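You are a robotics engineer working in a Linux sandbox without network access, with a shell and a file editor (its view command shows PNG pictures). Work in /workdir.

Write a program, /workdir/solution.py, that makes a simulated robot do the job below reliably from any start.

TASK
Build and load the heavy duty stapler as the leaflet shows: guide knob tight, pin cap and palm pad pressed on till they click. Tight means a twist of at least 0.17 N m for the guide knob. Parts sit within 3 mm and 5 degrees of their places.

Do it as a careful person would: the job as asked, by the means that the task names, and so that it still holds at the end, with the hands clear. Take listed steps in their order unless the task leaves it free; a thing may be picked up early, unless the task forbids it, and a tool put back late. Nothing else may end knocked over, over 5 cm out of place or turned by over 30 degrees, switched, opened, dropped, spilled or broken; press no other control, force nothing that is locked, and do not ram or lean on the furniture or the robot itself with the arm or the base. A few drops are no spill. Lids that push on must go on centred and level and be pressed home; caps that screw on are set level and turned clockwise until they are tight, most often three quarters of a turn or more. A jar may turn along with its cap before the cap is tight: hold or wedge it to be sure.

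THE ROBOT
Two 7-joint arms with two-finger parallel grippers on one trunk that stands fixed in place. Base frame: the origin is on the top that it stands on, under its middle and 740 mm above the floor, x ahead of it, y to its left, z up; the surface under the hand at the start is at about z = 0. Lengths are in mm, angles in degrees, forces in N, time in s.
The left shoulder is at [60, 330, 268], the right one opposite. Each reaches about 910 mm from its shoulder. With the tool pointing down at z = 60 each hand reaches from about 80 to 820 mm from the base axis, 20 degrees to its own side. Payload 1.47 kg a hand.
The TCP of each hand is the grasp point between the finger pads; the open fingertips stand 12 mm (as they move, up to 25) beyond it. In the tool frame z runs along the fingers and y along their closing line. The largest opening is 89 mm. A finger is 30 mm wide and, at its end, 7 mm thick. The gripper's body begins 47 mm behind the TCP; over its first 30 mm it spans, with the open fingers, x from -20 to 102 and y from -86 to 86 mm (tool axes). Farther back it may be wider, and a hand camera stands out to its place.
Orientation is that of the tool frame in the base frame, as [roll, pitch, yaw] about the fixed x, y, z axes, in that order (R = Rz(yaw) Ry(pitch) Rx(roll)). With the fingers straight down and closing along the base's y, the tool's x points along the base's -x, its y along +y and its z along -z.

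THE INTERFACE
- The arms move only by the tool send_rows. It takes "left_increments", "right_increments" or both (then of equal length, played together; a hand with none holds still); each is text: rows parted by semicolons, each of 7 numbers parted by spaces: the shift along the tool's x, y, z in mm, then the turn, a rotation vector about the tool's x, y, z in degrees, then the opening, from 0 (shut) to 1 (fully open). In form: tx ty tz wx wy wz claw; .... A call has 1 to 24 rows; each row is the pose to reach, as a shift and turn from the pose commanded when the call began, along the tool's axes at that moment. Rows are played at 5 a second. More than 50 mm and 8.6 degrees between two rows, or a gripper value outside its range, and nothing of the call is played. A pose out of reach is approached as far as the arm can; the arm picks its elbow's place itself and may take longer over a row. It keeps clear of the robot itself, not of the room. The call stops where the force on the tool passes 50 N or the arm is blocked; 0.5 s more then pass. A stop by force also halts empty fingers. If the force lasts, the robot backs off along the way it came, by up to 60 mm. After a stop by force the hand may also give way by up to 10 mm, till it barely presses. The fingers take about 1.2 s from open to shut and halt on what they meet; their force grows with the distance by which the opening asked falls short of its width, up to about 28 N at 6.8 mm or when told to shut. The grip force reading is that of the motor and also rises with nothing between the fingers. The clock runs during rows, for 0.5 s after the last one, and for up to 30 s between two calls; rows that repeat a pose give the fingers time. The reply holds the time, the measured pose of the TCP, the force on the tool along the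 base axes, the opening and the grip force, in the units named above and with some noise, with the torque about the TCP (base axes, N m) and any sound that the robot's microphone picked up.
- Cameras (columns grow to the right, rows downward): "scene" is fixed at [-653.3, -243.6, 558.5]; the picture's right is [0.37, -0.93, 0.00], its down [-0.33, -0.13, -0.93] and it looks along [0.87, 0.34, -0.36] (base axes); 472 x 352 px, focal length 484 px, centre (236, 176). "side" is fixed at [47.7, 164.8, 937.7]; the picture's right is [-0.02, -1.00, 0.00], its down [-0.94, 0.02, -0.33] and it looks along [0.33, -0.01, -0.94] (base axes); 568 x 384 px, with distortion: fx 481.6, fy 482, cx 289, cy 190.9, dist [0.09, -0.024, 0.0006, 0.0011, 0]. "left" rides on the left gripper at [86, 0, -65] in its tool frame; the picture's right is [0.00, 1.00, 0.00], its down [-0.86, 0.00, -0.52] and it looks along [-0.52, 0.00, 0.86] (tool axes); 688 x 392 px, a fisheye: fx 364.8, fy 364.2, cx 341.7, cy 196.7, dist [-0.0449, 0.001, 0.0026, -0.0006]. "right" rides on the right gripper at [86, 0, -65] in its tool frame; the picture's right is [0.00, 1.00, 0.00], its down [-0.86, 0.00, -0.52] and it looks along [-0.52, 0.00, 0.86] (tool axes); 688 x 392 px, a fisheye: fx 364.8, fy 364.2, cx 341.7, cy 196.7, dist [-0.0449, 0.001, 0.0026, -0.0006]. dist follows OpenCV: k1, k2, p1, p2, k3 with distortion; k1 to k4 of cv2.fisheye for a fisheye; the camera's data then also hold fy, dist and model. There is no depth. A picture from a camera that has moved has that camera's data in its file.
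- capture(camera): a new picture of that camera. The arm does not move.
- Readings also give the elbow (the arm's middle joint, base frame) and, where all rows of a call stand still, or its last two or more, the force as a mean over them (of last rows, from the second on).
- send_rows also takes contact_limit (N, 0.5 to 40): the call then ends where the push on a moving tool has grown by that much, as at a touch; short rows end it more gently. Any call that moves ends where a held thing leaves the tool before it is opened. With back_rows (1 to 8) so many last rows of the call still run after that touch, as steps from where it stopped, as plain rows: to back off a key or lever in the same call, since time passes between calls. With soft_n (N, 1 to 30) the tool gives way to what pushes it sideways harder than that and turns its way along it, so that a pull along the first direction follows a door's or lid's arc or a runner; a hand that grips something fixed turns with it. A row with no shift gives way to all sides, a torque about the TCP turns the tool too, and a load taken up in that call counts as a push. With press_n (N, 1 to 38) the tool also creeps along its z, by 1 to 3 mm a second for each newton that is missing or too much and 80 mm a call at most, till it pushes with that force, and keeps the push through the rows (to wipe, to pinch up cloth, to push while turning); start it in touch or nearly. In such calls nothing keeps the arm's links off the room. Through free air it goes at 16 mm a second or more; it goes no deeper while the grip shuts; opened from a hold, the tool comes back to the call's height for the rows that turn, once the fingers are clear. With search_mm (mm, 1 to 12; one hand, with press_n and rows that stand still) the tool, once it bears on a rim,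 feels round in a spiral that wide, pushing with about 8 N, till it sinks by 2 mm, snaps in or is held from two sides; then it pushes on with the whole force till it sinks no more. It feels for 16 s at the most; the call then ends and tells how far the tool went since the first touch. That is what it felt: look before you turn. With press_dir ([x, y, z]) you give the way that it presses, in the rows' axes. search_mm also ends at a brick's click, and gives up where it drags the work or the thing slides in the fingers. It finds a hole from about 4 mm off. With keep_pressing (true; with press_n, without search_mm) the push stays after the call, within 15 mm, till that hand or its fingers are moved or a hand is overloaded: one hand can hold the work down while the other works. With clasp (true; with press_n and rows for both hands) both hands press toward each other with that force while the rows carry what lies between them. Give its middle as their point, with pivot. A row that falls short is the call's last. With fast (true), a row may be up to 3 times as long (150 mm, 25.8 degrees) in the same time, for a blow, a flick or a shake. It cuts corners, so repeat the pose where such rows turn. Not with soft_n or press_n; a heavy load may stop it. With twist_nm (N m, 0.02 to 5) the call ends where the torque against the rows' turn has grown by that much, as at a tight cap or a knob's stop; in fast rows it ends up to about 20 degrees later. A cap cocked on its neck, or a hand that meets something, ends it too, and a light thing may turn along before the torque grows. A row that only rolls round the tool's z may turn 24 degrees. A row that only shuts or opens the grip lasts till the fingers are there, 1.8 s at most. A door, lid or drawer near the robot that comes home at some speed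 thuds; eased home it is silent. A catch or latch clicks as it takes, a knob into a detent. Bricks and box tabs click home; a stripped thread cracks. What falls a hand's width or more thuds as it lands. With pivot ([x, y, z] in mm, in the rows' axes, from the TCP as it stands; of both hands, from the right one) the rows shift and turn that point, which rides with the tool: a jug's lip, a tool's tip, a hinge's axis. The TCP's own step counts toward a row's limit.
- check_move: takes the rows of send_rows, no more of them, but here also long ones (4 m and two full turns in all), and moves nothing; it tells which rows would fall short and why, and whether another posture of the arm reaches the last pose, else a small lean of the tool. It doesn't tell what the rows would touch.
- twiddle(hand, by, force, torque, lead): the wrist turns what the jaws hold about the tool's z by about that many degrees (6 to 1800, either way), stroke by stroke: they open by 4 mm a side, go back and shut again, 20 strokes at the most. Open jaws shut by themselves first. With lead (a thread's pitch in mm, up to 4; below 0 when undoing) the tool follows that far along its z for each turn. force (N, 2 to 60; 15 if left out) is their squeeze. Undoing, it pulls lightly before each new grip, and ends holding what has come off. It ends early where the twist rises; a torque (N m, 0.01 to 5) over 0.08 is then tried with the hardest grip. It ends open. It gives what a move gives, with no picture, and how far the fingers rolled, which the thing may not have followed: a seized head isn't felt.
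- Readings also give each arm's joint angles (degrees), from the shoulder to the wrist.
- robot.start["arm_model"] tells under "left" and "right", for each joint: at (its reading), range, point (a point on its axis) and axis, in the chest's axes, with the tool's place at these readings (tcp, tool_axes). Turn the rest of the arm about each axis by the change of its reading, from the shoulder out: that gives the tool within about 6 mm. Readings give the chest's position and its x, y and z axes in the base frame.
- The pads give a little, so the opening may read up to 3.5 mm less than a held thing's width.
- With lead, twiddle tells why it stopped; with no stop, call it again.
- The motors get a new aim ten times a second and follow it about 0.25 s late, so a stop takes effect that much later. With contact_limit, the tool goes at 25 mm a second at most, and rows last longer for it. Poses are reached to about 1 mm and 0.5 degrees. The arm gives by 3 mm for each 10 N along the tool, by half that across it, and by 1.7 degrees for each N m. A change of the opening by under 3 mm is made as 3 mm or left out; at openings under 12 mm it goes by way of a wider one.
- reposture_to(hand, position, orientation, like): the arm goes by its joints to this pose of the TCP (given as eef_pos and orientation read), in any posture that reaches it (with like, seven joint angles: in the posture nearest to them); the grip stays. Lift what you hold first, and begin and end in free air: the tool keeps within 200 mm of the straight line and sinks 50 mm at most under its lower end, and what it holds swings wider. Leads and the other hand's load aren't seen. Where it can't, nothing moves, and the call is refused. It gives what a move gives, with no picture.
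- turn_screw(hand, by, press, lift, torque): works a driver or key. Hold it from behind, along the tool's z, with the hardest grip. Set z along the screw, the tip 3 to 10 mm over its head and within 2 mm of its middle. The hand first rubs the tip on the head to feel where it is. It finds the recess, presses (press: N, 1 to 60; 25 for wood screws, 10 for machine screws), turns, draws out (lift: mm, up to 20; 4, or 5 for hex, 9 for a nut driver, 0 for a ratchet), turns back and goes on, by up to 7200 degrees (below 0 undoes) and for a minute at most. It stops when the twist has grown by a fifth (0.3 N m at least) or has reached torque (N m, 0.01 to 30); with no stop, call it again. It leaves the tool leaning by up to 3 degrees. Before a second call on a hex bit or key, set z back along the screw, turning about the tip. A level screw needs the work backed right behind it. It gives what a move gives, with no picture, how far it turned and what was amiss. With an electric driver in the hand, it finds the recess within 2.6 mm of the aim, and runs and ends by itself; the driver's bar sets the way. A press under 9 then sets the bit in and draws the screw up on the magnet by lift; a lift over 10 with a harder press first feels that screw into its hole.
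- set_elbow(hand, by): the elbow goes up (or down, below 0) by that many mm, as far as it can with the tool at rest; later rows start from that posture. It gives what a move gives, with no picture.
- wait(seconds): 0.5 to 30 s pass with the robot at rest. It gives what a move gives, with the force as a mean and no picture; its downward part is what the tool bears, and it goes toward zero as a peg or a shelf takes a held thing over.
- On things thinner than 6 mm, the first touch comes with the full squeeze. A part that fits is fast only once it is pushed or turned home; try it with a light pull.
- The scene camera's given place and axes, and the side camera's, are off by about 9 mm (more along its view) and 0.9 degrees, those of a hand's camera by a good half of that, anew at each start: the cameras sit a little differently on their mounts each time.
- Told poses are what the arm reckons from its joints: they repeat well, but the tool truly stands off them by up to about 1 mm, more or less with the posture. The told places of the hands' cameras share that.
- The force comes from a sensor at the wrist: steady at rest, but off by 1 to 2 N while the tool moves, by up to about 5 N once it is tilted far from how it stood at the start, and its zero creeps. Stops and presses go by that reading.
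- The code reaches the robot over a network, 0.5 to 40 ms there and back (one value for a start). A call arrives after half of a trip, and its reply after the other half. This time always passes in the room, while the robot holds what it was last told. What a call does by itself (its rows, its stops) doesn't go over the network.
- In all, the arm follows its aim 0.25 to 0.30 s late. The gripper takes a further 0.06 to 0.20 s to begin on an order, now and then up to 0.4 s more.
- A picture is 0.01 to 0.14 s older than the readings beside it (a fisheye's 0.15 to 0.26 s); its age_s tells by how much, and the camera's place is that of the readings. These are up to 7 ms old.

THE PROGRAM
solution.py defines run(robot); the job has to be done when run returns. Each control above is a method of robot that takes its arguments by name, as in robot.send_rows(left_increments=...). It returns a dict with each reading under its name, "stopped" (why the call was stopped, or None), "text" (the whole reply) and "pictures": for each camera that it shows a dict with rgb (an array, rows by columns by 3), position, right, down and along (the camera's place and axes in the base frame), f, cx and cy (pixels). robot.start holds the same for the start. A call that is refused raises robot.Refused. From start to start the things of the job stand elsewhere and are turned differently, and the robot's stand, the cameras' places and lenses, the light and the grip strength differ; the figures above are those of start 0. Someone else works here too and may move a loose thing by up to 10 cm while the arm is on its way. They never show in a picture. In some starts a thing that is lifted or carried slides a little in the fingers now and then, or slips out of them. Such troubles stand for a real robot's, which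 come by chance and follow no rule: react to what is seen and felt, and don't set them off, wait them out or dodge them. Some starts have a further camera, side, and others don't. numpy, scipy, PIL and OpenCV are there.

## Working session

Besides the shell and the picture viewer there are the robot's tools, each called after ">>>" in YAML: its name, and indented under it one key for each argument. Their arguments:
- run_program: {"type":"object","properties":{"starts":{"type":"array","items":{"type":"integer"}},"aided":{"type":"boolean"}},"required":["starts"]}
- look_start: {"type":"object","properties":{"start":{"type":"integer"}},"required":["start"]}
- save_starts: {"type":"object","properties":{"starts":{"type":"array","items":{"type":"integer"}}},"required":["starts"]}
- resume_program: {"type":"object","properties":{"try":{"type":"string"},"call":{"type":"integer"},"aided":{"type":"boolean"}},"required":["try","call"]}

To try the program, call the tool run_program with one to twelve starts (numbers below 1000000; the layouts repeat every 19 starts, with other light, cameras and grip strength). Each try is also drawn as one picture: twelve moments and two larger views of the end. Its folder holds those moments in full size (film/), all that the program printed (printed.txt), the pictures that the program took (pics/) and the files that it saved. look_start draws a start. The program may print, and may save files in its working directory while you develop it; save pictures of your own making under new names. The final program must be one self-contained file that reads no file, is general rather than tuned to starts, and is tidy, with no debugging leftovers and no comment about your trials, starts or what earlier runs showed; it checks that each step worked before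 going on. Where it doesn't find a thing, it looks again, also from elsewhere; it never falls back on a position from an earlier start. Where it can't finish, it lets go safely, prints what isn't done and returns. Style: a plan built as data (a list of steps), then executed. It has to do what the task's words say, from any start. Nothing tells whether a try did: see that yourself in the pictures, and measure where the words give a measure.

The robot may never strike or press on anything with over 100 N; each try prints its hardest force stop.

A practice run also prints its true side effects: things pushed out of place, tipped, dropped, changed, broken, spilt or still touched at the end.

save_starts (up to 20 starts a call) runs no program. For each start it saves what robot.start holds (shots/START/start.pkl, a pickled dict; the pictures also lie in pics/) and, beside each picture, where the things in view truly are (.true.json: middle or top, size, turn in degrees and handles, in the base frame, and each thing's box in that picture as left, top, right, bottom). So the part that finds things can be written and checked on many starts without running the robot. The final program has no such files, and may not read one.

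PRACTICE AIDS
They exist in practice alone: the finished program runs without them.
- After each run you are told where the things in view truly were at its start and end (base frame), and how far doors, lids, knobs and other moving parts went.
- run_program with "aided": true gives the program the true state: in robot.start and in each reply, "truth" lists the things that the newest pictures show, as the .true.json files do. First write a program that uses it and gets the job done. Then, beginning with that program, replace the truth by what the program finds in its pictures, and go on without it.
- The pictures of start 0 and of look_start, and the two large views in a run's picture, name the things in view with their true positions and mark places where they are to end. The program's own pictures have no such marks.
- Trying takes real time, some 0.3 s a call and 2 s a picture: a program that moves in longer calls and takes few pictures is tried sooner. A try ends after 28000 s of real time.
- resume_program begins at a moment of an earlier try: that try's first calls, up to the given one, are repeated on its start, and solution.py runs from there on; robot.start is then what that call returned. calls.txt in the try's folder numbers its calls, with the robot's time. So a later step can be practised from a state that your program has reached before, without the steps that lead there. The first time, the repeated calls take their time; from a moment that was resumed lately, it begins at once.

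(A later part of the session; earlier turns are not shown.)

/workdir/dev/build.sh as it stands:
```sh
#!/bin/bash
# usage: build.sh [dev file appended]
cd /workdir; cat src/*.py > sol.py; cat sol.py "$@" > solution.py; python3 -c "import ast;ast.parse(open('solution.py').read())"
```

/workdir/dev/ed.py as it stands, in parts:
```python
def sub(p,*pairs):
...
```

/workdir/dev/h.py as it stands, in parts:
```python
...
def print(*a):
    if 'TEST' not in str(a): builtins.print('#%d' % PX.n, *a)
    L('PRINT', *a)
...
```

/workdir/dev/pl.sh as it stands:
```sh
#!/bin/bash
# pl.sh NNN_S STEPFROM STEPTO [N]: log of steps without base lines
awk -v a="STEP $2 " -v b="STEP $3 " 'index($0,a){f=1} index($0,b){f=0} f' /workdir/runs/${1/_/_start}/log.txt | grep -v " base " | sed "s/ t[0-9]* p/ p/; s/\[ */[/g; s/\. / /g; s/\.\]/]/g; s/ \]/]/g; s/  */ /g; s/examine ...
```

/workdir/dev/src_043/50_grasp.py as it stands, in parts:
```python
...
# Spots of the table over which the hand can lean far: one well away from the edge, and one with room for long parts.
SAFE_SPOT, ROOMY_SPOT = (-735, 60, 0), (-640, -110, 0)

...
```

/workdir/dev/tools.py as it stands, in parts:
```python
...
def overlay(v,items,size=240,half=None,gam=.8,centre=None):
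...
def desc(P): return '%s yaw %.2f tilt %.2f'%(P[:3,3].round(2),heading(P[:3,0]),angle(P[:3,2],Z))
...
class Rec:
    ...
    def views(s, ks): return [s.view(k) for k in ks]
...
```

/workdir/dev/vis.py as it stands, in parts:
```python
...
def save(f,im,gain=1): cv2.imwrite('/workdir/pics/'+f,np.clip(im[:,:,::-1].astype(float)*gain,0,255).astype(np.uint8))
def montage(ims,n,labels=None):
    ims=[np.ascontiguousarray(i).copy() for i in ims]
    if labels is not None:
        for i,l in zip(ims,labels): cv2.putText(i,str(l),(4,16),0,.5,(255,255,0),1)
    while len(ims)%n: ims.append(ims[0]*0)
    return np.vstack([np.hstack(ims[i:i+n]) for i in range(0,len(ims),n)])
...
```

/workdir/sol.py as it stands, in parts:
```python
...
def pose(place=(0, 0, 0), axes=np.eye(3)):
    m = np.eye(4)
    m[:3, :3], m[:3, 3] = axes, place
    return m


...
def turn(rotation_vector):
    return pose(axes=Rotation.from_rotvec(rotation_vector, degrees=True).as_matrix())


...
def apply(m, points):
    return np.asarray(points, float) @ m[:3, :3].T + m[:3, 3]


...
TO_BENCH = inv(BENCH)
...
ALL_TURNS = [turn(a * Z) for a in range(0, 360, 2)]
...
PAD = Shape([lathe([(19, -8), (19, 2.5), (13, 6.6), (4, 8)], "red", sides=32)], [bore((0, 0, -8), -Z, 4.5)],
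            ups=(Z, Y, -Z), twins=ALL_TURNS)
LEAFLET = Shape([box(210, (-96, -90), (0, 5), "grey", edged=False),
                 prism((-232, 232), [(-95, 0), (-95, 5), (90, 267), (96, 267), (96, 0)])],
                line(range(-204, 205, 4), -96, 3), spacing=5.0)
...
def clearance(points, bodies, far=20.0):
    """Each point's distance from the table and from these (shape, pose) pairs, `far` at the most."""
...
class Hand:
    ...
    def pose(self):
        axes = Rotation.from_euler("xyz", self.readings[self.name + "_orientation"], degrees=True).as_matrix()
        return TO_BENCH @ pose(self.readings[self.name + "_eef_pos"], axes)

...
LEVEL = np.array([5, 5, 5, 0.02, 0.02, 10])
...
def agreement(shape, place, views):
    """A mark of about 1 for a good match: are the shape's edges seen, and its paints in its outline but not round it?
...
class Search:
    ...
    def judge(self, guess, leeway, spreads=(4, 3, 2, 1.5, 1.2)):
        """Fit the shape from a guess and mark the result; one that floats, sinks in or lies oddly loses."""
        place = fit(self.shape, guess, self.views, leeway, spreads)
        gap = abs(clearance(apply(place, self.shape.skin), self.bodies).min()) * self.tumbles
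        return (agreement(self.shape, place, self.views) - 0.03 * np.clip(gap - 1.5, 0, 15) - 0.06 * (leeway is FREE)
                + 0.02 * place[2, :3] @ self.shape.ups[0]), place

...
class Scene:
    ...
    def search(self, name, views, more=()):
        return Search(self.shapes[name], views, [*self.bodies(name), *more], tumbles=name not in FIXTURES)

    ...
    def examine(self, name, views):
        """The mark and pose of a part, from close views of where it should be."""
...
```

```bash
cd /workdir && sed -i 's/SAFE_SPOT, ROOMY_SPOT = (-735, 60, 0)/SAFE_SPOT, ROOMY_SPOT = (-680, -50, 0)/' src/50_grasp.py && bash dev/build.sh && cat dev/tools.py dev/ed.py | head -120; for s in 3144 3184 3164 3136; do echo == $s; cat runs/043_start$s/printed.txt | cut -c1-120 | head -40; done
```

```text
import sys; sys.path.insert(0,'/workdir'); sys.path.insert(0,'/workdir/dev')
import pickle,glob,time,re
import sol
from sol import *
from vis import save,montage,pack,load
np.set_printoptions(suppress=True,precision=2,linewidth=170)
def calviews(run):
    """views with bundle-adjusted poses"""
    C=pickle.load(open(f'/workdir/dev/cal_{run}_left.pkl','rb'))
    log=[l for l in pickle.load(open(glob.glob(f'/workdir/runs/{run}*/log.pkl')[0],'rb')) if l.get('cam','left')=='left']
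    V=[]
    for c,l in zip(C,log):
        tool=pose(l['left_eef_pos'],Rotation.from_euler('xyz',l['left_orientation'],degrees=True).as_matrix())
        V.append(View(Camera(c,tool),c['rgb'],tool,l['left_gripper_width']))
    return V
def overlay(v,items,size=240,half=None,gam=.8,centre=None):
    sh,P=items[0][:2]; px=v.project(apply(P,sh.corners)); c=(px.min(0)+px.max(0))/2 if centre is None else np.array(centre); h=half or (px.max(0)-px.min(0)).max()*.6+6
    s=size/2/h; im=cv2.warpAffine(v.rgb,np.array([[s,0,size/2-s*c[0]],[0,s,size/2-s*c[1]]]),(size,size),flags=cv2.INTER_CUBIC)
    im=(255*(im/255)**gam).astype(np.uint8)
    for k,(sh,P) in enumerate(items):
        p=sh.outline(apply(inv(P),v.eye))[0]
        for u in ((v.project(apply(P,p))-c)*s+size/2).round().astype(int):
            if 0<=u.min() and u.max()<size-1: im[u[1]:u[1]+1+(size>300),u[0]:u[0]+1+(size>300)]=[(0,255,0),(255,0,255),(0,255,255)][min(k,2)]
    return im
def parfit(make,p0,cases,spreads=(3,2,1.5,1.2,1.2,1.2),leeway=(5,5,5,10,10,10),prior=2.):
    """cases: list of [pose,views,blockers]; fits shape parameters (dict) and the poses"""
    from scipy.spatial import cKDTree
    names=list(p0); p=np.array([p0[n] for n in names],float); n=len(p); ps=p.copy(); P0=[c[0] for c in cases]
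    for sp in spreads:
        S=make(**dict(zip(names,p))); D=[make(**dict(zip(names,p+.02*e))) for e in np.eye(n)]
        N=n+6*len(cases); pr=np.r_[np.full(n,prior),np.tile(3/np.square(leeway),len(cases))]; A=np.diag(pr)
        b=pr*np.r_[ps-p,np.concatenate([step_between(c[0],q) for c,q in zip(cases,P0)])]; res=[]
        for k,(P,V,Bl) in enumerate(cases):
            for v in V:
                Q=v.tool@P if Bl=='tool' else P
                m=v.match_edges(S,Q,sp)
                if not m: continue
                J=np.zeros((len(m.points),N)); J[:,n+6*k:n+6*k+6]=m.jacobian(Q[:3,3])@np.kron(np.eye(2),v.tool[:3,:3] if Bl=='tool' else np.eye(3))
                for i,d in enumerate(D):
                    q=apply(Q,d.outline(apply(inv(Q),v.eye))[0]); ds,j=cKDTree(q).query(m.points)
                    J[:,i]=dot(q[j]-m.points,m.rates)/.02*(ds<.06)
                W=J.T*m.weights(sp); A+=W@J; b+=W@m.offsets; res+=list(m.offsets[m.strengths>.3])
        x=np.linalg.solve(A,b); p+=x[:n]
        for k,c in enumerate(cases): c[0]=nudged(c[0],x[n+6*k:n+6*k+6])
    sd=np.sqrt(np.diag(inv(A)))[:n]
    print(' '.join('%s=%.2f(%.2f)'%t for t in zip(names,p,sd)),'med|r| %.2f'%np.median(np.abs(res)))
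    return make(**dict(zip(names,p)))
def desc(P): return '%s yaw %.2f tilt %.2f'%(P[:3,3].round(2),heading(P[:3,0]),angle(P[:3,2],Z))
SH={'stapler base':'BASE','anvil':'ANVIL','paper guide':'GUIDE','guide knob':'KNOB','return spring':'SPRING','staple magazine':'MAGAZINE','copper staple strip':'STRIP','sprung pusher':'PUSHER','stapler lever':'LEVER','hinge pin':'PIN','pin cap':'CAP','palm pad':'PAD','stapler leaflet':'LEAFLET','small parts board':'SMALL_BOARD','long parts board':'LONG_BOARD'}
def tshape(t): return getattr(sol,SH[t['name']])
def tpose(t):
    P=TO_BENCH@pose(t['centre'])@turn(t['yaw']*Z)
    if SH[t['name']] in('BASE','LEAFLET','SMALL_BOARD','LONG_BOARD'): P[2,3]=0
    if t['name']=='hinge pin': P=P@turn(90*X)
    return P
def loadrun(d):
    L=[l for l in pickle.load(open(f'/workdir/runs/{d}/log.pkl','rb')) if l['hand']=='left']
    for l in L:
        if not l.get('bench'): l['tool']=TO_BENCH@l['tool']
    cam=Camera(L[0]['pic'],L[0]['tool']); V=[View(cam,l['pic']['rgb'],l['tool'],l['width']) for l in L]
    tr={}
    for l,v in zip(L,V):
        v.tag=l['tag']; v.truth=l['truth']
        if l['tag']=='survey':
            for t in l['truth']: tr[(t['name'],tuple(t['centre']))]=t
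    return cam,V,list(tr.values())
def wire(v,bodies,size=344,half=172,centre=(344,196)):
    c=np.array(centre,float); s=size/2/half
    im=cv2.warpAffine(v.rgb,np.array([[s,0,size/2-s*c[0]],[0,s,size/2-s*c[1]]]),(size,size),flags=cv2.INTER_CUBIC); im=(255*(im/255)**.8).astype(np.uint8)
    for sh,P in bodies:
        for so in sh.solids:
            for u in ((v.project(apply(P,np.array([r[:3] for r in so.edge_samples(2)])))-c)*s+size/2).round().astype(int):
                if 0<=u.min() and u.max()<size: im[u[1],u[0]]=(0,255,0)
    return im
def loadsv(s):
    cam,V,tr=loadrun(f'007_start{s}'); cam.mount,cam.table,W=pickle.load(open(f'/tmp/sv{s}.pkl','rb'))
    return cam,V,tr,[(getattr(sol,n),P) for n,P in W]
def ortho(v,F,axis,val,ur,vr,s=6,gam=.75):
    u=np.arange(ur[0],ur[1],1/s); w=np.arange(vr[0],vr[1],1/s)[::-1]
    U,V=np.meshgrid(u,w); W=U*0+val
    P=np.stack({'z':(U,V,W),'x':(W,U,V),'y':(U,W,V)}[axis],-1)
    im=np.mean([cv2.remap(c.rgb,c.project(apply(F,P)).astype(np.float32),None,cv2.INTER_CUBIC) for c in (v if isinstance(v,list) else [v])],0)
    im=(255*(im/255)**gam).astype(np.uint8)
    for a in range(int(np.ceil(ur[0]/5))*5,int(ur[1]),5):
        for b in range(int(np.ceil(vr[0]/5))*5,int(vr[1]),5):
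            cv2.circle(im,(int(np.argmin(abs(u-a))),int(np.argmin(abs(w-b)))),int(a%10==0 and b%10==0),(0,255,0),-1)
    for a in range(int(np.ceil(ur[0]/10))*10,int(ur[1]),10): cv2.putText(im,str(a),(int(np.argmin(abs(u-a)))-10,11),0,.38,(255,0,0),1)
    for b in range(int(np.ceil(vr[0]/10))*10,int(vr[1]),10): cv2.putText(im,str(b),(0,int(np.argmin(abs(w-b)))+4),0,.38,(255,0,0),1)
    return im
TN = {'stapler base':'base','staple magazine':'magazine','sprung pusher':'pusher','stapler lever':'lever','copper staple strip':'strip','stapler leaflet':'leaflet','small parts board':'small board','long parts board':'long board'}
SHAPES = FIXTURES | {s.name: s.shape for s in PLAN}; STEP = {s.name: s for s in PLAN}
class Rec:
    """a run logged by dev/h.py"""
    def __init__(s, d):
        s.L = pickle.load(open(glob.glob(f'/workdir/runs/{d.replace("_","_start") if "start" not in d else d}/log.pkl')[0], 'rb')); s.P = s.L.get('pics') or [p for f in sorted(glob.glob(f'/workdir/runs/{d.replace("_","_start")}/chunk_*.pkl')) for p in pickle.load(open(f, 'rb'))]; st = s.L['start']
        s.hand = Hand(None, 'left', dict(st)); s.sc = Scene(s.hand, {x.name: x.shape for x in PLAN}); s.cam = s.sc.camera; s.told = s.cam.mount
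        s.cam.mount, s.cam.table = s.L['mount'], s.L['table']
    def view(s, k):
        p = s.P[k]; v = View(s.cam, cv2.imdecode(p['png'], 1), p['tool'], p['width']); v.truth = p['truth']; return v
    def views(s, ks): return [s.view(k) for k in ks]
    def at(s, k):
        s.sc.places = dict(s.P[k]['places'])
        if s.sc.places.pop('wall', None) is not None: s.sc.places['walls'] = shift(s.sc.places['long board'][0, 3] - 760, 525)
        return s.sc
    def terr(s, k, name, P):
        ts = [t for j in np.atleast_1d(k) for t in s.P[j]['truth'] if TN.get(t['name'], t['name']) in name]
        if not ts: return None
        t = min(ts, key=lambda t: norm(apply(TO_BENCH, t['centre']) - P[:3, 3])); return P[:3, 3] - apply(TO_BENCH, t['centre']) * (1, 1, name not in FIXTURES)
    def find(s, step, by): return [k for k, p in enumerate(s.P) if p['step'] == step and by in p['by']]
def sub(p,*pairs):
    import glob; p=glob.glob('/workdir/src/%s*'%p)[0] if '/' not in p else p
    s=open(p).read()
    for x in pairs:
        if len(x)==2:
            a,b=x; assert s.count(a)==1,(p,a,s.count(a)); s=s.replace(a,b)
        else:
            a,e,b=x; assert s.count(a)==1,(p,a,s.count(a)); i=s.index(a); j=s.index(e,i) if e else len(s); s=s[:i]+b+s[j:]
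    open(p,'w').write(s)
== 3144
#1763 palm pad: it catches 10 mm short
#2022 palm pad: it catches 10 mm short
#2248 palm pad: it catches 10 mm short
#2510 palm pad: it catches 10 mm short
#2738 palm pad: it catches 10 mm short
#2994 palm pad: it catches 10 mm short
#3002 FAILED palm pad
#3002 ALL DONE
#3002 t4316 pics 453 real 5913 cpu 563
== 3184
#553 guide knob: there is no free way for the hand
#1800 pusher: the magazine has left its place
#1980 magazine: the fingers did not close on it
#2219 magazine: it is not to be seen
#2385 magazine: it is not to be seen
#2644 magazine: the return spring has left its place
#2992 lever: the front strip has left its place
#3292 lever: the rear strip has left its place
#3464 rear strip: it is not seen in its place
#3574 rear strip: the magazine has left its place
#3776 magazine: it is not to be seen
#3954 magazine: it is no longer where it was
#3956 FAILED magazine
#3956 t6375 pics 703 real 8303 cpu 2006
== 3164
#342 guide knob: there is no free way for the hand
#453 guide knob: there is no free way for the hand
#595 guide knob: there is no free way for the hand
#706 guide knob: there is no free way for the hand
#840 guide knob: there is no free way for the hand
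#951 guide knob: there is no free way for the hand
#1084 guide knob: there is no free way for the hand
#1092 FAILED guide knob
#1930 lever: it is not seen in its place
#2244 lever: it is not seen in its place
#2958 ALL DONE
#2958 t4448 pics 522 real 5820 cpu 986
== 3136
#388 guide knob: it is not to be seen
#591 guide knob: it is not to be seen
#765 guide knob: it is not to be seen
#978 guide knob: it is not to be seen
#1150 guide knob: it is not to be seen
#1353 guide knob: it is not to be seen
#1354 FAILED guide knob
#1904 front strip: it slipped out of the fingers
#2046 front strip: there is no free way for the hand
#2197 front strip: there is no free way for the hand
#2318 front strip: there is no free way for the hand
#3560 ALL DONE
#3560 t5385 pics 662 real 6688 cpu 1152
```

```bash
cd /workdir && dev/pl.sh 043_3144 11 12 70
```

```text
#1427 p210 STEP 11 palm pad
#1502 p225 ex palm pad 1.15 [69 87 0] [-445.8 95.9 16.1] err[0.4 0.4 0.1] 
#1502 p225 grasp c0 w38/52 f132 l0>f133 l0
#1511 p226 heard thud
#1513 p226 PRINT palm pad: TEST drop at [-64.6 -66.2 169.2] w0
#1542 p233 survey missing []
#1555 p236 ex palm pad 1.15 [68 89 0] [-385.7 102.3 13.3] err[-0.3 -0.2 5.3] tilt 0/180 
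#1692 p263 ex palm pad 1.16 [69 90 0] [-385.7 102.2 13.3] err[-0.3 -0.3 5.3] tilt 0/180 
#1692 p263 grasp c6 w38/52 f172 l0>f133 l0
#1702 p265 load slid 0.1 err[0 -0.7 4.8] tilt 0/180 w36.8
#1706 p266 load slid 0.0 err[-0.2 -0.1 5.2] tilt 0/180 w36.8
#1763 p266 PRINT palm pad: it catches 10 mm short
#1802 p274 survey missing []
#1815 p277 ex palm pad 1.14 [67 90 0] [-385.7 102.4 13.5] err[-0.3 -0.1 5.5] tilt 0/180 
#1952 p304 ex palm pad 1.13 [66 90 0] [-385.5 102.3 13.5] err[-0.1 -0.2 5.5] tilt 0/180 
#1952 p304 grasp c7 w38/52 f175 l0>f133 l0
#1962 p306 load slid 0.4 err[0.6 -0.3 5.5] tilt 0/180 w36.0
#1966 p307 load slid 0.0 err[0.5 -0.7 5.1] tilt 0/180 w36.0
#2022 p307 PRINT palm pad: it catches 10 mm short
#2042 p310 ex palm pad 1.13 [66 90 0] [-384.9 101.6 13.4] err[-0.2 -0.2 5.4] tilt 0/180 
#2179 p337 ex palm pad 1.16 [69 91 0] [-384.8 101.7 13.2] err[-0.2 -0.1 5.2] tilt 0/180 
#2179 p337 grasp c10 w38/52 f187 l-10>f133 l-10
#2189 p339 load slid 0.0 err[-0.2 0.1 5.2] tilt 0/180 w37.2
#2193 p340 load slid 0.3 err[-0.5 0.1 5.2] tilt 0/180 w37.2
#2248 p340 PRINT palm pad: it catches 10 mm short
#2287 p347 survey missing []
#2300 p350 ex palm pad 1.14 [67 90 0] [-384.4 101.8 13.3] err[0.3 -0 5.3] tilt 0/180 
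#2437 p377 ex palm pad 1.17 [69 91 0] [-384.2 102 13] err[0.5 0.2 5] tilt 0/180 
#2437 p377 grasp c10 w38/52 f168 l0>f133 l0
#2447 p379 load slid 0.1 err[-0.2 -0.6 5.2] tilt 0/180 w37.2
#2451 p380 load slid 0.0 err[0.4 -0.7 5.2] tilt 0/180 w36.8
#2510 p380 PRINT palm pad: it catches 10 mm short
#2530 p383 ex palm pad 1.16 [69 90 0] [-385.3 102 13.2] err[0 -0.5 5.2] tilt 0/180 
#2667 p410 ex palm pad 1.14 [68 90 0] [-385.4 101.8 13.3] err[0 -0.8 5.3] tilt 0/180 
#2667 p410 grasp c7 w38/52 f180 l0>f133 l0
#2677 p412 load slid 0.7 err[0.5 -0.3 4.5] tilt 0/180 w35.5
#2681 p413 load slid 0.0 err[0.7 -0.8 4.8] tilt 0/180 w35.5
#2738 p413 PRINT palm pad: it catches 10 mm short
#2773 p420 survey missing []
#2786 p423 ex palm pad 1.11 [67 90 0] [-386.6 101.6 13.6] err[0.2 -0.9 5.6] tilt 0/180 
#2923 p450 ex palm pad 1.10 [67 89 0] [-386.6 101.8 13.6] err[0.2 -0.7 5.6] tilt 0/180 
#2923 p450 grasp c6 w38/52 f170 l0>f133 l0
#2933 p452 load slid 0.2 err[-0.1 -0.4 5.5] tilt 0/180 w36.8
#2937 p453 load slid 0.0 err[-0.2 -0.1 5.5] tilt 0/180 w36.8
#2994 p453 PRINT palm pad: it catches 10 mm short
#3002 p453 PRINT FAILED palm pad
#3002 p453 PRINT ALL DONE
#3002 p453 PRINT t4316 pics 453 real 5913
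```

```bash
cd /workdir && dev/py <<E
R=Rec('043_3144')
ks=[233,234,235]; V=R.views(ks); sc=R.at(235)
t=[t for t in V[0].truth if t['name']=='palm pad'][0]; c=apply(TO_BENCH,t['centre']); print(c)
S=sc.search('palm pad',V)
ims=[]
for G in (pose(c)@turn(180*X), pose(c+5.3*Z)):
    m,P=S.judge(G,LEVEL); print(m,agreement.last,P[:3,3], clearance(apply(P,PAD.skin),S.bodies).min())
    ims+=[overlay(v,[(PAD,P)],300) for v in V]
ks=[222,223,224]; V=R.views(ks); sc=R.at(224); S=sc.search('palm pad',V); m,P=S.judge(pose((-445.8,95.9,16.1)),LEVEL); ims+=[overlay(v,[(PAD,P)],300) for v in V]
save('a.png',montage(ims,3))
E
```

```text
[-385.37  102.53    8.  ]
1.0945401883312291 [0.68 0.88 0.  ] [-385.72  102.31    7.82] -0.1808700976968085
1.1415274355587326 [0.68 0.89 0.  ] [-385.73  102.31   13.32] 1.602986393099627
```

View /workdir/pics/a.png

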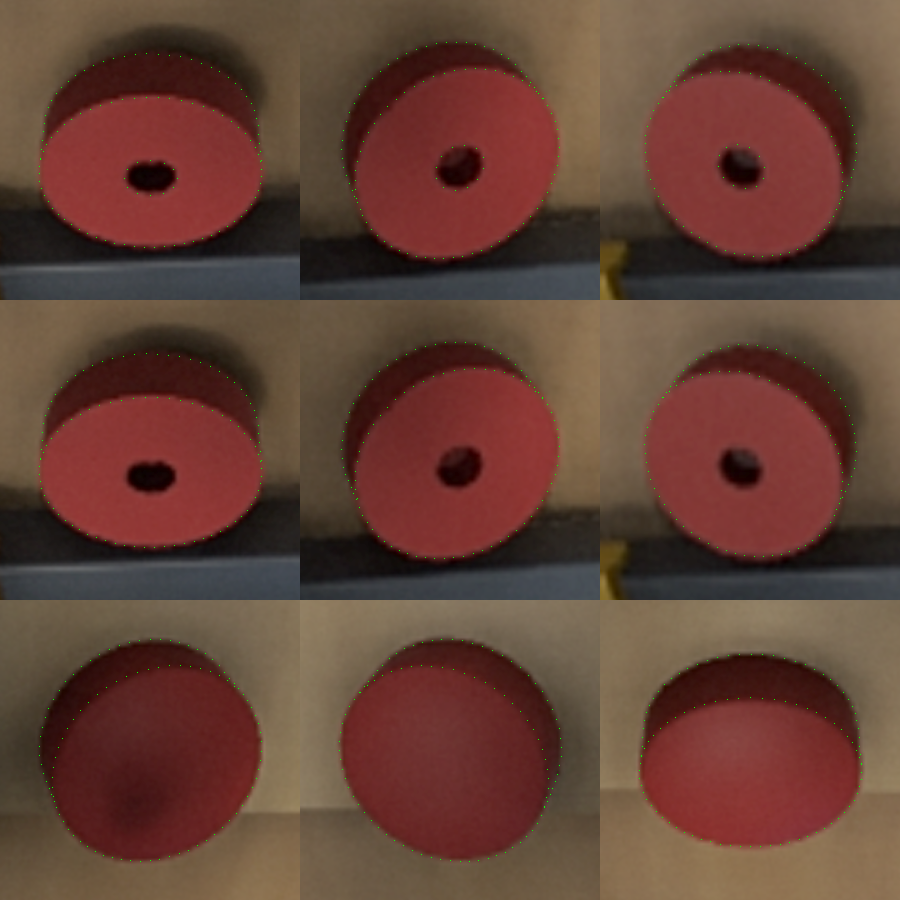

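```bash
cd /workdir/dev && python3 - <<E
from ed import sub
sub('20',('''def line(xs, y, z):''','''def mouth(z, radius):
    """The stripes that a hole in a part's underside shows."""
    return [np.r_[z * Z, -Z, radius / 3 * turn(a * Z)[:3, 0]] for a in range(0, 180, 30)]


def line(xs, y, z):'''),
('stripes=[np.r_[-8 * Z, -Z, 1.3 * m[:3, 0]] for m in ALL_TURNS[:90:15]])','stripes=mouth(-8, 4))'),
('''            ups=(Z, Y, -Z), twins=ALL_TURNS)

LEAFLET''','''            ups=(Z, Y, -Z), twins=ALL_TURNS, stripes=mouth(-8, 4.5))

LEAFLET'''))
E
cd ..; bash dev/build.sh; dev/py <<E
R=Rec('043_3144')
for k in (235,224,276,349):
    V=R.views([k-2,k-1,k]); sc=R.at(k); m,P=sc.examine('palm pad',V); print(m,desc(P))
E
dev/pl.sh 043_3184 7 99 90
```

```text
1.5954232702852307 [-385.72  102.3     7.83] yaw 179.14 tilt 180.00
1.1478316476389334 [-445.78   95.88   16.06] yaw 62.67 tilt 0.00
1.5800762121532606 [-385.72  102.43    8.03] yaw 83.30 tilt 180.00
1.6033951812383362 [-384.3   101.84    7.78] yaw 165.59 tilt 180.00
#1636 p246 STEP 7 pusher
#1653 p249 ex pusher 0.88 [51 70 0] [-514.6 115 18.5] err[0.1 0.5 -0.5] 
#1653 p249 grasp c9 w13/27 f90 l0>f88 l1
#1668 p250 PRINT pusher: TEST drop at [-0.5 9.6 102.1] w0
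#1689 p253 ex pusher 0.11 [25 -41 0] [-366.1 96.4 69.4] err[50.4 -26 63.4] tilt 9/90 HOME [-1.6 0.6 2.1] 8.5
#1718 p260 survey missing []
#1732 p263 ex pusher 0.81 [45 72 0] [-415.9 122.1 6.3] err[0.6 -0.2 0.3] tilt 90/90 
#1800 p275 ex magazine 0.19 [17 5 6] [-354.5 114 59] err[-6.6 26.3 1] tilt 180/105 
#1800 p275 measure magazine -0.23 True key [0.2 0.5 0.1]
#1800 p275 PRINT pusher: the magazine has left its place
#1800 p275 STEP 4 magazine
#1834 p281 ex magazine 0.35 [23 18 4] [-355 106.2 59.4] err[-7.1 18.5 1.4] tilt 180/105 HOME [9.8 17.9 -4.6] 180.0
#1861 p288 survey missing ['magazine']
#1906 p300 comb [-350.7 87.5 56]
#1938 p306 ex magazine 0.53 [30 25 1] [-351.1 87.8 56.6] err[-3.2 0.1 -1.4] tilt 166/105 HOME [13.8 -0.6 -7.4] 168.9
#1971 p312 ex magazine 0.57 [32 25 1] [-351.5 87.7 56.9] err[-3.6 0.1 -1.1] tilt 166/105 HOME [13.5 -0.7 -7.1] 168.9
#1971 p312 grasp c133 w22/36 f98 l14>f135 l0
#1980 p313 PRINT magazine: the fingers did not close on it
#2015 p321 survey missing []
#2048 p327 ex magazine 0.29 [20 17 4] [-352.4 80.9 60.1] err[-3.8 -7.5 3.1] tilt 18/79 HOME [12.7 -7.4 -4.3] 170.2
#2076 p334 survey missing ['magazine']
#2121 p346 comb [-347.2 37.8 56.3]
#2156 p352 ex magazine 0.23 [10 17 2] [-345.5 41.3 59.5] err[3.1 -47 2.5] tilt 0/79 
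#2187 p360 survey missing ['magazine']
#2219 p368 survey missing ['magazine']
#2219 p368 PRINT magazine: it is not to be seen
#2248 p375 survey missing ['magazine']
#2293 p387 comb [-353.1 85.6 66.1]
#2325 p393 ex magazine 0.25 [14 5 2] [-353.7 84.9 66.5] err[-5.1 -3.5 9.5] tilt 0/79 HOME [11.4 -3.6 2.4] 174.2
#2357 p401 survey missing ['magazine']
#2385 p408 survey missing ['magazine']
#2385 p408 PRINT magazine: it is not to be seen
#2413 p415 survey missing ['magazine']
#2444 p423 survey missing ['magazine']
#2489 p435 comb [-348.2 87.8 56.8]
#2521 p441 ex magazine 0.90 [50 29 0] [-348.1 87.8 56.9] err[0.5 -0.6 -0.1] tilt 81/79 HOME [16.9 -0.5 -7.2] 81.5
#2554 p447 ex magazine 0.93 [52 28 0] [-348.1 87.8 57.1] err[0.5 -0.6 0.1] tilt 81/79 HOME [16.8 -0.6 -7.1] 81.5
#2554 p447 grasp c143 w22/29 f317 l79>f135 l40
#2644 p460 ex return spring 1.16 [72 -1 0] [-365.2 37.6 51.8] err[0.4 0.1 15.8] HOME [0.8 -0.1 15.8] 0.6
#2644 p460 measure return spring 1.16 False key [0.8 -0.1 15.8]
#2644 p460 PRINT magazine: the return spring has left its place
#2644 p460 STEP 3 return spring
#2663 p463 ex return spring 0.90 [54 0 0] [-366 37.4 36.8] err[-0.5 -0 0.8] HOME [-0 -0.2 0.8] 0.5
#2734 p475 ex return spring 1.06 [61 0 0] [-365.6 37.2 37.4] err[-0.1 -0.2 1.4] HOME [0.3 -0.3 1.5] 0.4
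#2734 p475 STEP 4 magazine
#2758 p481 ex magazine 0.95 [55 90 0] [-639.1 -109.9 13.8] err[0.9 -0.3 -0.2] tilt 2/2 
#2758 p481 grasp c13 w22/36 f315 l-2>f88 l0
#2773 p483 load slid 1.0 err[-0.5 -0.4 -0] tilt 1/0 w22.0
#2775 p483 adv at [0.5 -0.1 -0.3]
#2776 p483 adv at [0.1 0.5 0.5]
#2777 p483 adv at [-0.2 0.2 0]
#2778 p483 adv at [0.2 0.3 0]
#2814 p489 ex magazine 0.80 [55 12 0] [-364.8 89.1 63.8] err[0 -0 -0.2] HOME [0.1 0.4 -0.5] 0.0
#2814 p489 STEP 7 pusher
#2824 p492 ex pusher 0.78 [44 68 0] [-416 122.2 6.5] err[0.5 -0.1 0.5] tilt 90/90 
#2824 p492 grasp None
#2824 p492 grasp c161 w72/86 f177 l10>f135 l10
#2856 p496 ex pusher 1.01 [59 85 1] [-740.6 50.2 6.5] err[-0.3 0 0.5] tilt 90/90 
#2856 p496 grasp None
#2856 p496 grasp c171 w72/86 f314 l-20>f89 l58
#2894 p500 ex pusher 0.92 [50 79 0] [-739.4 48 10] err[0.3 -0.1 -1] 
#2894 p500 grasp c9 w13/27 f180 l0>f88 l0
#2905 p502 load slid 0.9 err[0 -0.2 -1.6] w12.8
#2907 p502 adv at [0.2 -0.4 -0.3]
#2908 p502 adv at [-0.4 0.4 0]
#2909 p502 adv at [0.4 0.4 -1.5]
#2930 p505 ex pusher 0.91 [51 37 0] [-363.7 95.9 66.2] err[0.4 0.5 -0.8] HOME [0.7 0.5 -0.2] 0.5
#2930 p505 STEP 8 lever
#2992 p517 ex magazine 0.77 [53 14 0] [-364.9 89 63.9] err[-0 -0.1 -0.1] HOME [0.1 0.4 -0.2] 0.0
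#2992 p517 ex front strip 0.43 [25 61 20] [-389.9 -17 37.5] err[-0.3 -2.2 -1.5] tilt 0/96 
#2992 p517 measure front strip -0.36 True key [-0.2 -1.4 -0.1]
#2992 p517 PRINT lever: the front strip has left its place
#2992 p517 STEP 5 front strip
#3022 p524 survey missing []
#3039 p527 ex front strip 0.88 [53 70 0] [-275.3 3.2 6.4] err[-0.2 -0.3 0.4] tilt 90/90 
#3102 p539 ex magazine 0.80 [55 16 0] [-364.9 88.9 63.9] err[-0.1 -0.2 -0.1] HOME [0.1 0.4 -0.1] 0.0
#3120 p542 ex front strip 0.87 [55 65 0] [-275.3 3.2 6.4] err[-0.2 -0.4 0.4] tilt 90/90 
#3120 p542 grasp None
#3120 p542 grasp c169 w45/59 f351 l20>f135 l20
#3155 p546 ex front strip 0.84 [66 36 0] [-740.1 50.4 6.8] err[0.2 0.2 0.8] tilt 90/90 
#3155 p546 grasp None
#3155 p546 grasp c119 w45/59 f314 l-40>f89 l50
#3191 p550 ex front strip 0.83 [59 44 0] [-739.9 50 10.2] err[0.4 -0.3 0.2] 
#3191 p550 grasp c4 w13/27 f179 l0>f88 l0
#3202 p552 load slid 0.2 err[0.2 0.2 0.1] w12.8
#3204 p552 adv at [0 0.5 -0.6]
#3205 p552 adv at [-0.4 0.3 0.3]
#3206 p552 adv at [0.2 0.4 0]
#3227 p555 ex front strip 0.93 [63 52 6] [-365.9 -9 66.1] err[1.1 0.2 -0.9] HOME [0.4 -0.2 -0.1] 0.3
#3227 p555 STEP 8 lever
```

```bash
cd /workdir && grep -H -E "slipped|no longer|askew" runs/0[234]*/printed.txt | cut -c6-110; ls runs | tr '\n' ' '; dev/pl.sh 043_3184 7 99 200 | tail -n +91 | head -40
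```

```text
025_start5/printed.txt:#97 anvil: it slipped out of the fingers
026_start16/printed.txt:#240 anvil: it is no longer where it was
027_start16/printed.txt:#269 paper guide: it slipped out of the fingers
029_start0/printed.txt:#510 return spring: it slipped out of the fingers
029_start1/printed.txt:#825 pin cap: it is no longer where it was
029_start1/printed.txt:#853 pin cap: it is no longer where it was
029_start1/printed.txt:#881 pin cap: it is no longer where it was
029_start10/printed.txt:#229 guide knob: it slipped out of the fingers
029_start10/printed.txt:#1028 pin cap: it is no longer where it was
029_start10/printed.txt:#1108 pin cap: it slipped out of the fingers
029_start7/printed.txt:#777 magazine: it slipped out of the fingers
031_start11/printed.txt:#203 guide knob: it slipped out of the fingers
031_start11/printed.txt:#995 return spring: it is no longer where it was
031_start11/printed.txt:#1176 return spring: it is no longer where it was
031_start11/printed.txt:#1426 return spring: it is no longer where it was
031_start11/printed.txt:#1878 magazine: it slipped out of the fingers
031_start13/printed.txt:#1412 return spring: it is no longer where it was
031_start14/printed.txt:#1292 return spring: it is no longer where it was
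031_start14/printed.txt:#1388 return spring: it is no longer where it was
031_start14/printed.txt:#1483 return spring: it is no longer where it was
031_start14/printed.txt:#1575 return spring: it is no longer where it was
031_start18/printed.txt:#582 guide knob: it is no longer where it was
031_start7/printed.txt:#340 anvil: it slipped out of the fingers
031_start7/printed.txt:#2195 lever: it slipped out of the fingers
031_start7/printed.txt:#2473 lever: it slipped out of the fingers
031_start8/printed.txt:#787 return spring: it is no longer where it was
031_start8/printed.txt:#1037 return spring: it is no longer where it was
031_start8/printed.txt:#1126 return spring: it is no longer where it was
031_start8/printed.txt:#1304 return spring: it is no longer where it was
031_start8/printed.txt:#1559 magazine: it is no longer where it was
031_start9/printed.txt:#877 return spring: it is no longer where it was
031_start9/printed.txt:#1032 return spring: it is no longer where it was
031_start9/printed.txt:#1136 return spring: it is no longer where it was
031_start9/printed.txt:#1240 return spring: it is no longer where it was
032_start1167/printed.txt:#88 anvil: it is no longer where it was
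032_start1208/printed.txt:#453 return spring: it slipped out of the fingers
032_start1208/printed.txt:#601 return spring: it slipped out of the fingers
032_start1208/printed.txt:#1270 pin cap: it slipped out of the fingers
032_start1331/printed.txt:#95 anvil: it slipped out of the fingers
034_start1167/printed.txt:#1310 pin cap: it slipped out of the fingers
034_start1167/printed.txt:#1501 pin cap: it slipped out of the fingers
034_start1167/printed.txt:#1680 pin cap: it slipped out of the fingers
036_start1167/printed.txt:#1224 pin cap: it slipped out of the fingers
036_start1167/printed.txt:#1382 pin cap: it slipped out of the fingers
036_start1167/printed.txt:#1515 pin cap: it slipped out of the fingers
042_start2104/printed.txt:#638 front strip: it slipped out of the fingers
042_start2111/printed.txt:#147 paper guide: it is no longer where it was
042_start2119/printed.txt:#231 guide knob: it slipped out of the fingers
042_start2119/printed.txt:#1065 front strip: it slipped out of the fingers
042_start2119/printed.txt:#1248 front strip: it is no longer where it was
042_start2164/printed.txt:#673 pusher: it is no longer where it was
042_start2189/printed.txt:#1080 pin cap: it slipped out of the fingers
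042_start2209/printed.txt:#1135 rear strip: it slipped out of the fingers
042_start2209/printed.txt:#1571 pin cap: it slipped out of the fingers
043_start3104/printed.txt:#634 magazine: it slipped out of the fingers
043_start3104/printed.txt:#1160 front strip: it slipped out of the fingers
043_start3116/printed.txt:#204 guide knob: it is no longer where it was
043_start3116/printed.txt:#735 front strip: it slipped out of the fingers
043_start3131/printed.txt:#98 anvil: it is no longer where it was
043_start3136/printed.txt:#1904 front strip: it slipped out of the fingers
043_start3171/printed.txt:#602 return spring: it slipped out of the fingers
043_start3171/printed.txt:#1416 rear strip: it slipped out of the fingers
043_start3171/printed.txt:#1781 pusher: it slipped out of the fingers
043_start3184/printed.txt:#3954 magazine: it is no longer where it was
043_start3204/printed.txt:#987 front strip: it slipped out of the fingers
043_start3204/printed.txt:#1631 rear strip: it slipped out of the fingers
002_start0 003_start0 005_start19 006_start19 007_start1 007_start10 007_start12 007_start2 007_start7 007_start8 008_start5 009_start5 010_start5 011_start5 012_start5 013_start5 014_start5 015_start5 016_start5 017_start5 018_start5 019_start5 020_start5 021_start5 022_start5 023_start5 024_start5 025_start5 026_start16 026_start5 027_start16 027_start5 028_start5 029_start0 029_start1 029_start10 029_start16 029_start2 029_start3 029_start4 029_start7 030_start16 031_start11 031_start12 031_start13 031_start14 031_start15 031_start17 031_start18 031_start3 031_start6 031_start7 031_start8 031_start9 032_start1140 032_start1167 032_start1187 032_start1208 032_start1229 032_start1249 032_start1269 032_start1285 032_start1294 032_start1321 032_start1331 032_start1367 033_start1167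 034_start1167 035_start1167 036_start1167 037_start1167 038_start1167 039_start1167 041_start1229 042_start1229 042_start2104 042_start2111 042_start2116 042_start2119 042_start2136 042_start2144 042_start2164 042_start2169 042_start2189 042_start2209 042_start2229 043_start3104 043_start3116 043_start3131 043_start3136 043_start3144 043_start3156 043_start3164 043_start3171 043_start3177 043_start3184 043_start3191 043_start3204 #3292 p567 ex magazine 0.77 [54 14 0] [-365.1 88.8 64] err[-0.2 -0.3 -0] HOME [0 0.2 -0.2] 0.0
#3292 p567 ex front strip 0.79 [59 48 13] [-366.6 -9 66.6] err[0.4 0.2 -0.4] HOME [0.2 0.4 -0.3] 0.1
#3292 p567 ex rear strip 0.81 [57 61 0] [-389.5 -15 38.9] err[0.1 -0.1 -0.1] tilt 97/96 
#3292 p567 measure rear strip 0.81 False key [-23.5 -51 -28.1]
#3292 p567 PRINT lever: the rear strip has left its place
#3292 p567 STEP 6 rear strip
#3309 p570 ex rear strip 0.91 [57 66 0] [-389.1 -15 38.9] err[0.6 -0.1 -0.1] tilt 97/96 
#3374 p582 ex magazine 0.80 [54 14 0] [-365 88.7 63.9] err[-0.1 -0.4 -0.1] HOME [0 0.2 -0.2] 0.0
#3374 p582 ex front strip 0.83 [54 32 1] [-366.4 -9.1 66.7] err[0.6 0.1 -0.3] HOME [0.2 0.3 -0.2] 0.1
#3390 p585 ex rear strip 0.93 [57 71 0] [-389.4 -14.8 38.8] err[0.2 0.1 -0.2] tilt 97/96 
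#3390 p585 grasp None
#3390 p585 grasp None
#3390 p585 grasp c119 w50/64 f195 l-50>f178 l48
#3425 p589 ex rear strip 0.84 [56 52 0] [-740.3 52.4 10] err[0.7 0 -0] 
#3425 p589 grasp c3 w13/27 f91 l0>f89 l0
#3439 p591 load slid 0.3 err[0.6 0.2 -0.1] w12.8
#3441 p591 adv at [0.1 -0.1 -0.2]
#3442 p591 adv at [0 0.6 0.8]
#3443 p591 adv at [-0.4 0.7 -2.7]
#3464 p594 ex rear strip 0.95 [66 19 0] [-366.4 36.2 63.8] err[-0.1 -0.5 -0.2] HOME [-0.7 -0.3 -3.3] 1.5
#3464 p594 measure rear strip 0.95 False key [-0.7 -0.3 -3.3]
#3464 p594 PRINT rear strip: it is not seen in its place
#3493 p601 survey missing []
#3509 p604 ex rear strip 0.88 [62 18 0] [-365.9 36.3 63.3] err[0.4 -0.5 -0.7] HOME [-0.3 -0.3 -3.4] 1.5
#3574 p616 ex magazine 0.21 [10 10 1] [-340.2 40.3 54] err[7 -49.5 -3] tilt 0/78 
#3574 p616 measure magazine -0.21 True key [0 0.4 0]
#3574 p616 PRINT rear strip: the magazine has left its place
#3574 p616 STEP 4 magazine
#3608 p622 ex magazine 0.05 [11 1 1] [-359.6 148.4 67.4] err[-12.4 58.6 10.4] tilt 0/78 
#3640 p630 survey missing ['magazine']
#3685 p642 comb [-342.6 34.5 48.7]
#3717 p648 ex magazine 0.16 [9 11 6] [-339.5 38.7 51] err[7.7 -51.1 -6] tilt 0/78 
#3745 p655 survey missing ['magazine']
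#3776 p663 survey missing ['magazine']
#3776 p663 PRINT magazine: it is not to be seen
#3809 p671 survey missing ['magazine']
#3837 p678 survey missing ['magazine']
#3882 p690 comb [-347.4 88.9 56.9]
#3914 p696 ex magazine 0.87 [52 27 2] [-347.3 88.9 57] err[-0.1 -0.9 0] tilt 79/78 HOME [17.7 0.5 -7] 80.5
#3947 p702 ex magazine 0.89 [52 28 0] [-347.3 89 57] err[-0.1 -0.8 0] tilt 79/78 HOME [17.7 0.7 -7.1] 80.5
```

```bash
cd /workdir && dev/py <<E
R=Rec('043_3184')
for rg in (range(246,276),range(590,617)):
    last=None
    for k in rg:
        p=R.P[k]; d={}
        for t in p['truth']:
            if t['name'] in('staple magazine','stapler base','return spring'): d[t['name'][-4:]]=(*apply(TO_BENCH,t['centre']).round().astype(int).tolist(),t['tilt'])
        if 'zine' in d and d.get('zine')!=last: print(k,p['by'][-3:],p['tool'][:3,3].round(),d); last=d.get('zine')
E
cat runs/043_start3184/*.txt | grep -i -A6 "side eff" | head -20
```

```text
246 ['locate', 'close_views', 'look'] [-512.   57.   91.] {'base': (-366, 88, 42, 0), 'ring': (-366, 38, 36, 0), 'zine': (-348, 88, 58, 105)}
590 ['seat', 'w', 'look_at_load'] [-366.   38.  128.] {'base': (-366, 88, 42, 0), 'ring': (-367, 37, 36, 0), 'zine': (-347, 90, 57, 78)}
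```

```bash
cd /workdir && dev/py <<E
R=Rec('043_3184')
last=None
for k in range(60,600):
    p=R.P[k]; d={}
    for t in p['truth']:
        if t['name'] in('staple magazine','stapler base'): d[t['name'][-4:]]=(*apply(TO_BENCH,t['centre']).round().astype(int).tolist(),t['tilt'])
    if 'zine' in d and (last is None or np.abs(np.subtract(d['zine'],last)).max()>2): print(k,p['step'],p['by'][-3:],p['tool'][:3,3].round(),d); last=d.get('zine')
E
dev/pl.sh 043_3184 5 7 60
```

```text
60 anvil ['inspect', 'close_views', 'look'] [-415.   12.  118.] {'base': (-366, 84, 42, 0), 'zine': (-208, 136, 30, 0)}
174 magazine ['w', 'survey', 'look'] [-519.   45.  263.] {'base': (-366, 88, 42, 0), 'zine': (-366, 90, 64, 0)}
238 rear strip ['locate', 'close_views', 'look'] [-694.   51.   97.] {'base': (-366, 88, 42, 0), 'zine': (-348, 88, 58, 105)}
313 magazine ['w', 'survey', 'look'] [-604.   94.  262.] {'base': (-366, 88, 42, 0), 'zine': (-349, 88, 57, 79)}
448 magazine ['inspect', 'close_views', 'look'] [-339.  119.  118.] {'base': (-366, 88, 42, 0), 'zine': (-640, -110, 14, 2)}
482 magazine ['seat', 'w', 'look_at_load'] [-365.   85.  118.] {'base': (-366, 88, 42, 0), 'zine': (-364, 86, 104, 0)}
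483 magazine ['inspect', 'close_views', 'look'] [-362.  105.  136.] {'base': (-366, 88, 42, 0), 'zine': (-365, 89, 64, 0)}
586 rear strip ['locate', 'close_views', 'look'] [-738.   -7.   82.] {'base': (-366, 88, 42, 0), 'zine': (-347, 90, 57, 78)}
#1346 p199 STEP 5 front strip
#1361 p202 ex front strip 0.79 [54 47 0] [-634 94 18.3] err[0.3 -0.1 0.3] 
#1361 p202 grasp c4 w13/27 f79 l0>f88 l0
#1375 p204 load slid 0.1 err[0.4 -0.3 -0.1] w12.8
#1377 p204 adv at [0.3 0 -0.2]
#1378 p204 adv at [-0.5 0.2 -0]
#1379 p204 adv at [-0.7 0.6 0.2]
#1400 p207 ex front strip 0.97 [63 53 0] [-366.9 -8.8 66.5] err[0.8 -0.3 -0.5] HOME [0.5 -0.1 0] 0.0
#1400 p207 STEP 6 rear strip
#1415 p210 ex rear strip 0.84 [59 45 0] [-566.9 114.9 18.2] err[0.2 0.4 0.2] 
#1415 p210 grasp c4 w13/27 f89 l0>f88 l0
#1430 p211 PRINT rear strip: TEST drop at [-83.8 -5.2 129.3] w0
#1464 p219 survey missing []
#1479 p222 ex rear strip 0.81 [61 7 0] [-397.9 84.7 24.9] err[-0.5 -0.1 0.9] tilt 90/90 
#1544 p234 ex magazine 0.80 [53 12 1] [-365.2 89 63.9] err[-0.4 -0.1 -0.1] HOME [-0.1 0.4 -0.1] 0.3
#1544 p234 ex front strip 0.69 [51 35 5] [-367.2 -9 66.6] err[0.5 -0.5 -0.4] HOME [0.3 0.1 -0.1] 0.5
#1562 p237 ex rear strip 0.85 [63 9 0] [-397.9 84.8 24.7] err[-0.5 -0.1 0.7] tilt 90/90 
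#1562 p237 grasp None
#1562 p237 grasp None
#1562 p237 grasp c477 w32/39 f160 l-40>f170 l59
#1597 p241 ex rear strip 0.87 [61 48 0] [-752.1 36.4 9.1] err[0.3 -0.4 -0.9] 
#1597 p241 grasp c7 w13/27 f46 l0>f88 l0
#1611 p243 load slid 0.9 err[-0.1 -0 -0.2] w12.8
#1613 p243 adv at [-0.5 0.1 -0]
#1614 p243 adv at [0.3 0.5 -0.2]
#1615 p243 adv at [-0.3 0.2 -2.9]
#1636 p246 ex rear strip 0.92 [64 24 0] [-366.8 36.3 64.3] err[0.2 0.2 0.3] HOME [-1.2 -0.5 -2.2] 1.1
#2992 p517 STEP 5 front strip
#3022 p524 survey missing []
#3039 p527 ex front strip 0.88 [53 70 0] [-275.3 3.2 6.4] err[-0.2 -0.3 0.4] tilt 90/90 
#3102 p539 ex magazine 0.80 [55 16 0] [-364.9 88.9 63.9] err[-0.1 -0.2 -0.1] HOME [0.1 0.4 -0.1] 0.0
#3120 p542 ex front strip 0.87 [55 65 0] [-275.3 3.2 6.4] err[-0.2 -0.4 0.4] tilt 90/90 
#3120 p542 grasp None
#3120 p542 grasp c169 w45/59 f351 l20>f135 l20
#3155 p546 ex front strip 0.84 [66 36 0] [-740.1 50.4 6.8] err[0.2 0.2 0.8] tilt 90/90 
#3155 p546 grasp None
#3155 p546 grasp c119 w45/59 f314 l-40>f89 l50
#3191 p550 ex front strip 0.83 [59 44 0] [-739.9 50 10.2] err[0.4 -0.3 0.2] 
#3191 p550 grasp c4 w13/27 f179 l0>f88 l0
#3202 p552 load slid 0.2 err[0.2 0.2 0.1] w12.8
#3204 p552 adv at [0 0.5 -0.6]
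#3205 p552 adv at [-0.4 0.3 0.3]
#3206 p552 adv at [0.2 0.4 0]
#3227 p555 ex front strip 0.93 [63 52 6] [-365.9 -9 66.1] err[1.1 0.2 -0.9] HOME [0.4 -0.2 -0.1] 0.3
#3227 p555 STEP 8 lever
#3292 p567 ex magazine 0.77 [54 14 0] [-365.1 88.8 64] err[-0.2 -0.3 -0] HOME [0 0.2 -0.2] 0.0
#3292 p567 ex front strip 0.79 [59 48 13] [-366.6 -9 66.6] err[0.4 0.2 -0.4] HOME [0.2 0.4 -0.3] 0.1
#3292 p567 ex rear strip 0.81 [57 61 0] [-389.5 -15 38.9] err[0.1 -0.1 -0.1] tilt 97/96 
#3292 p567 measure rear strip 0.81 False key [-23.5 -51 -28.1]
#3292 p567 PRINT lever: the rear strip has left its place
#3292 p567 STEP 6 rear strip
#3309 p570 ex rear strip 0.91 [57 66 0] [-389.1 -15 38.9] err[0.6 -0.1 -0.1] tilt 97/96 
#3374 p582 ex magazine 0.80 [54 14 0] [-365 88.7 63.9] err[-0.1 -0.4 -0.1] HOME [0 0.2 -0.2] 0.0
#3374 p582 ex front strip 0.83 [54 32 1] [-366.4 -9.1 66.7] err[0.6 0.1 -0.3] HOME [0.2 0.3 -0.2] 0.1
#3390 p585 ex rear strip 0.93 [57 71 0] [-389.4 -14.8 38.8] err[0.2 0.1 -0.2] tilt 97/96 
#3390 p585 grasp None
#3390 p585 grasp None
#3390 p585 grasp c119 w50/64 f195 l-50>f178 l48
#3425 p589 ex rear strip 0.84 [56 52 0] [-740.3 52.4 10] err[0.7 0 -0] 
#3425 p589 grasp c3 w13/27 f91 l0>f89 l0
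```

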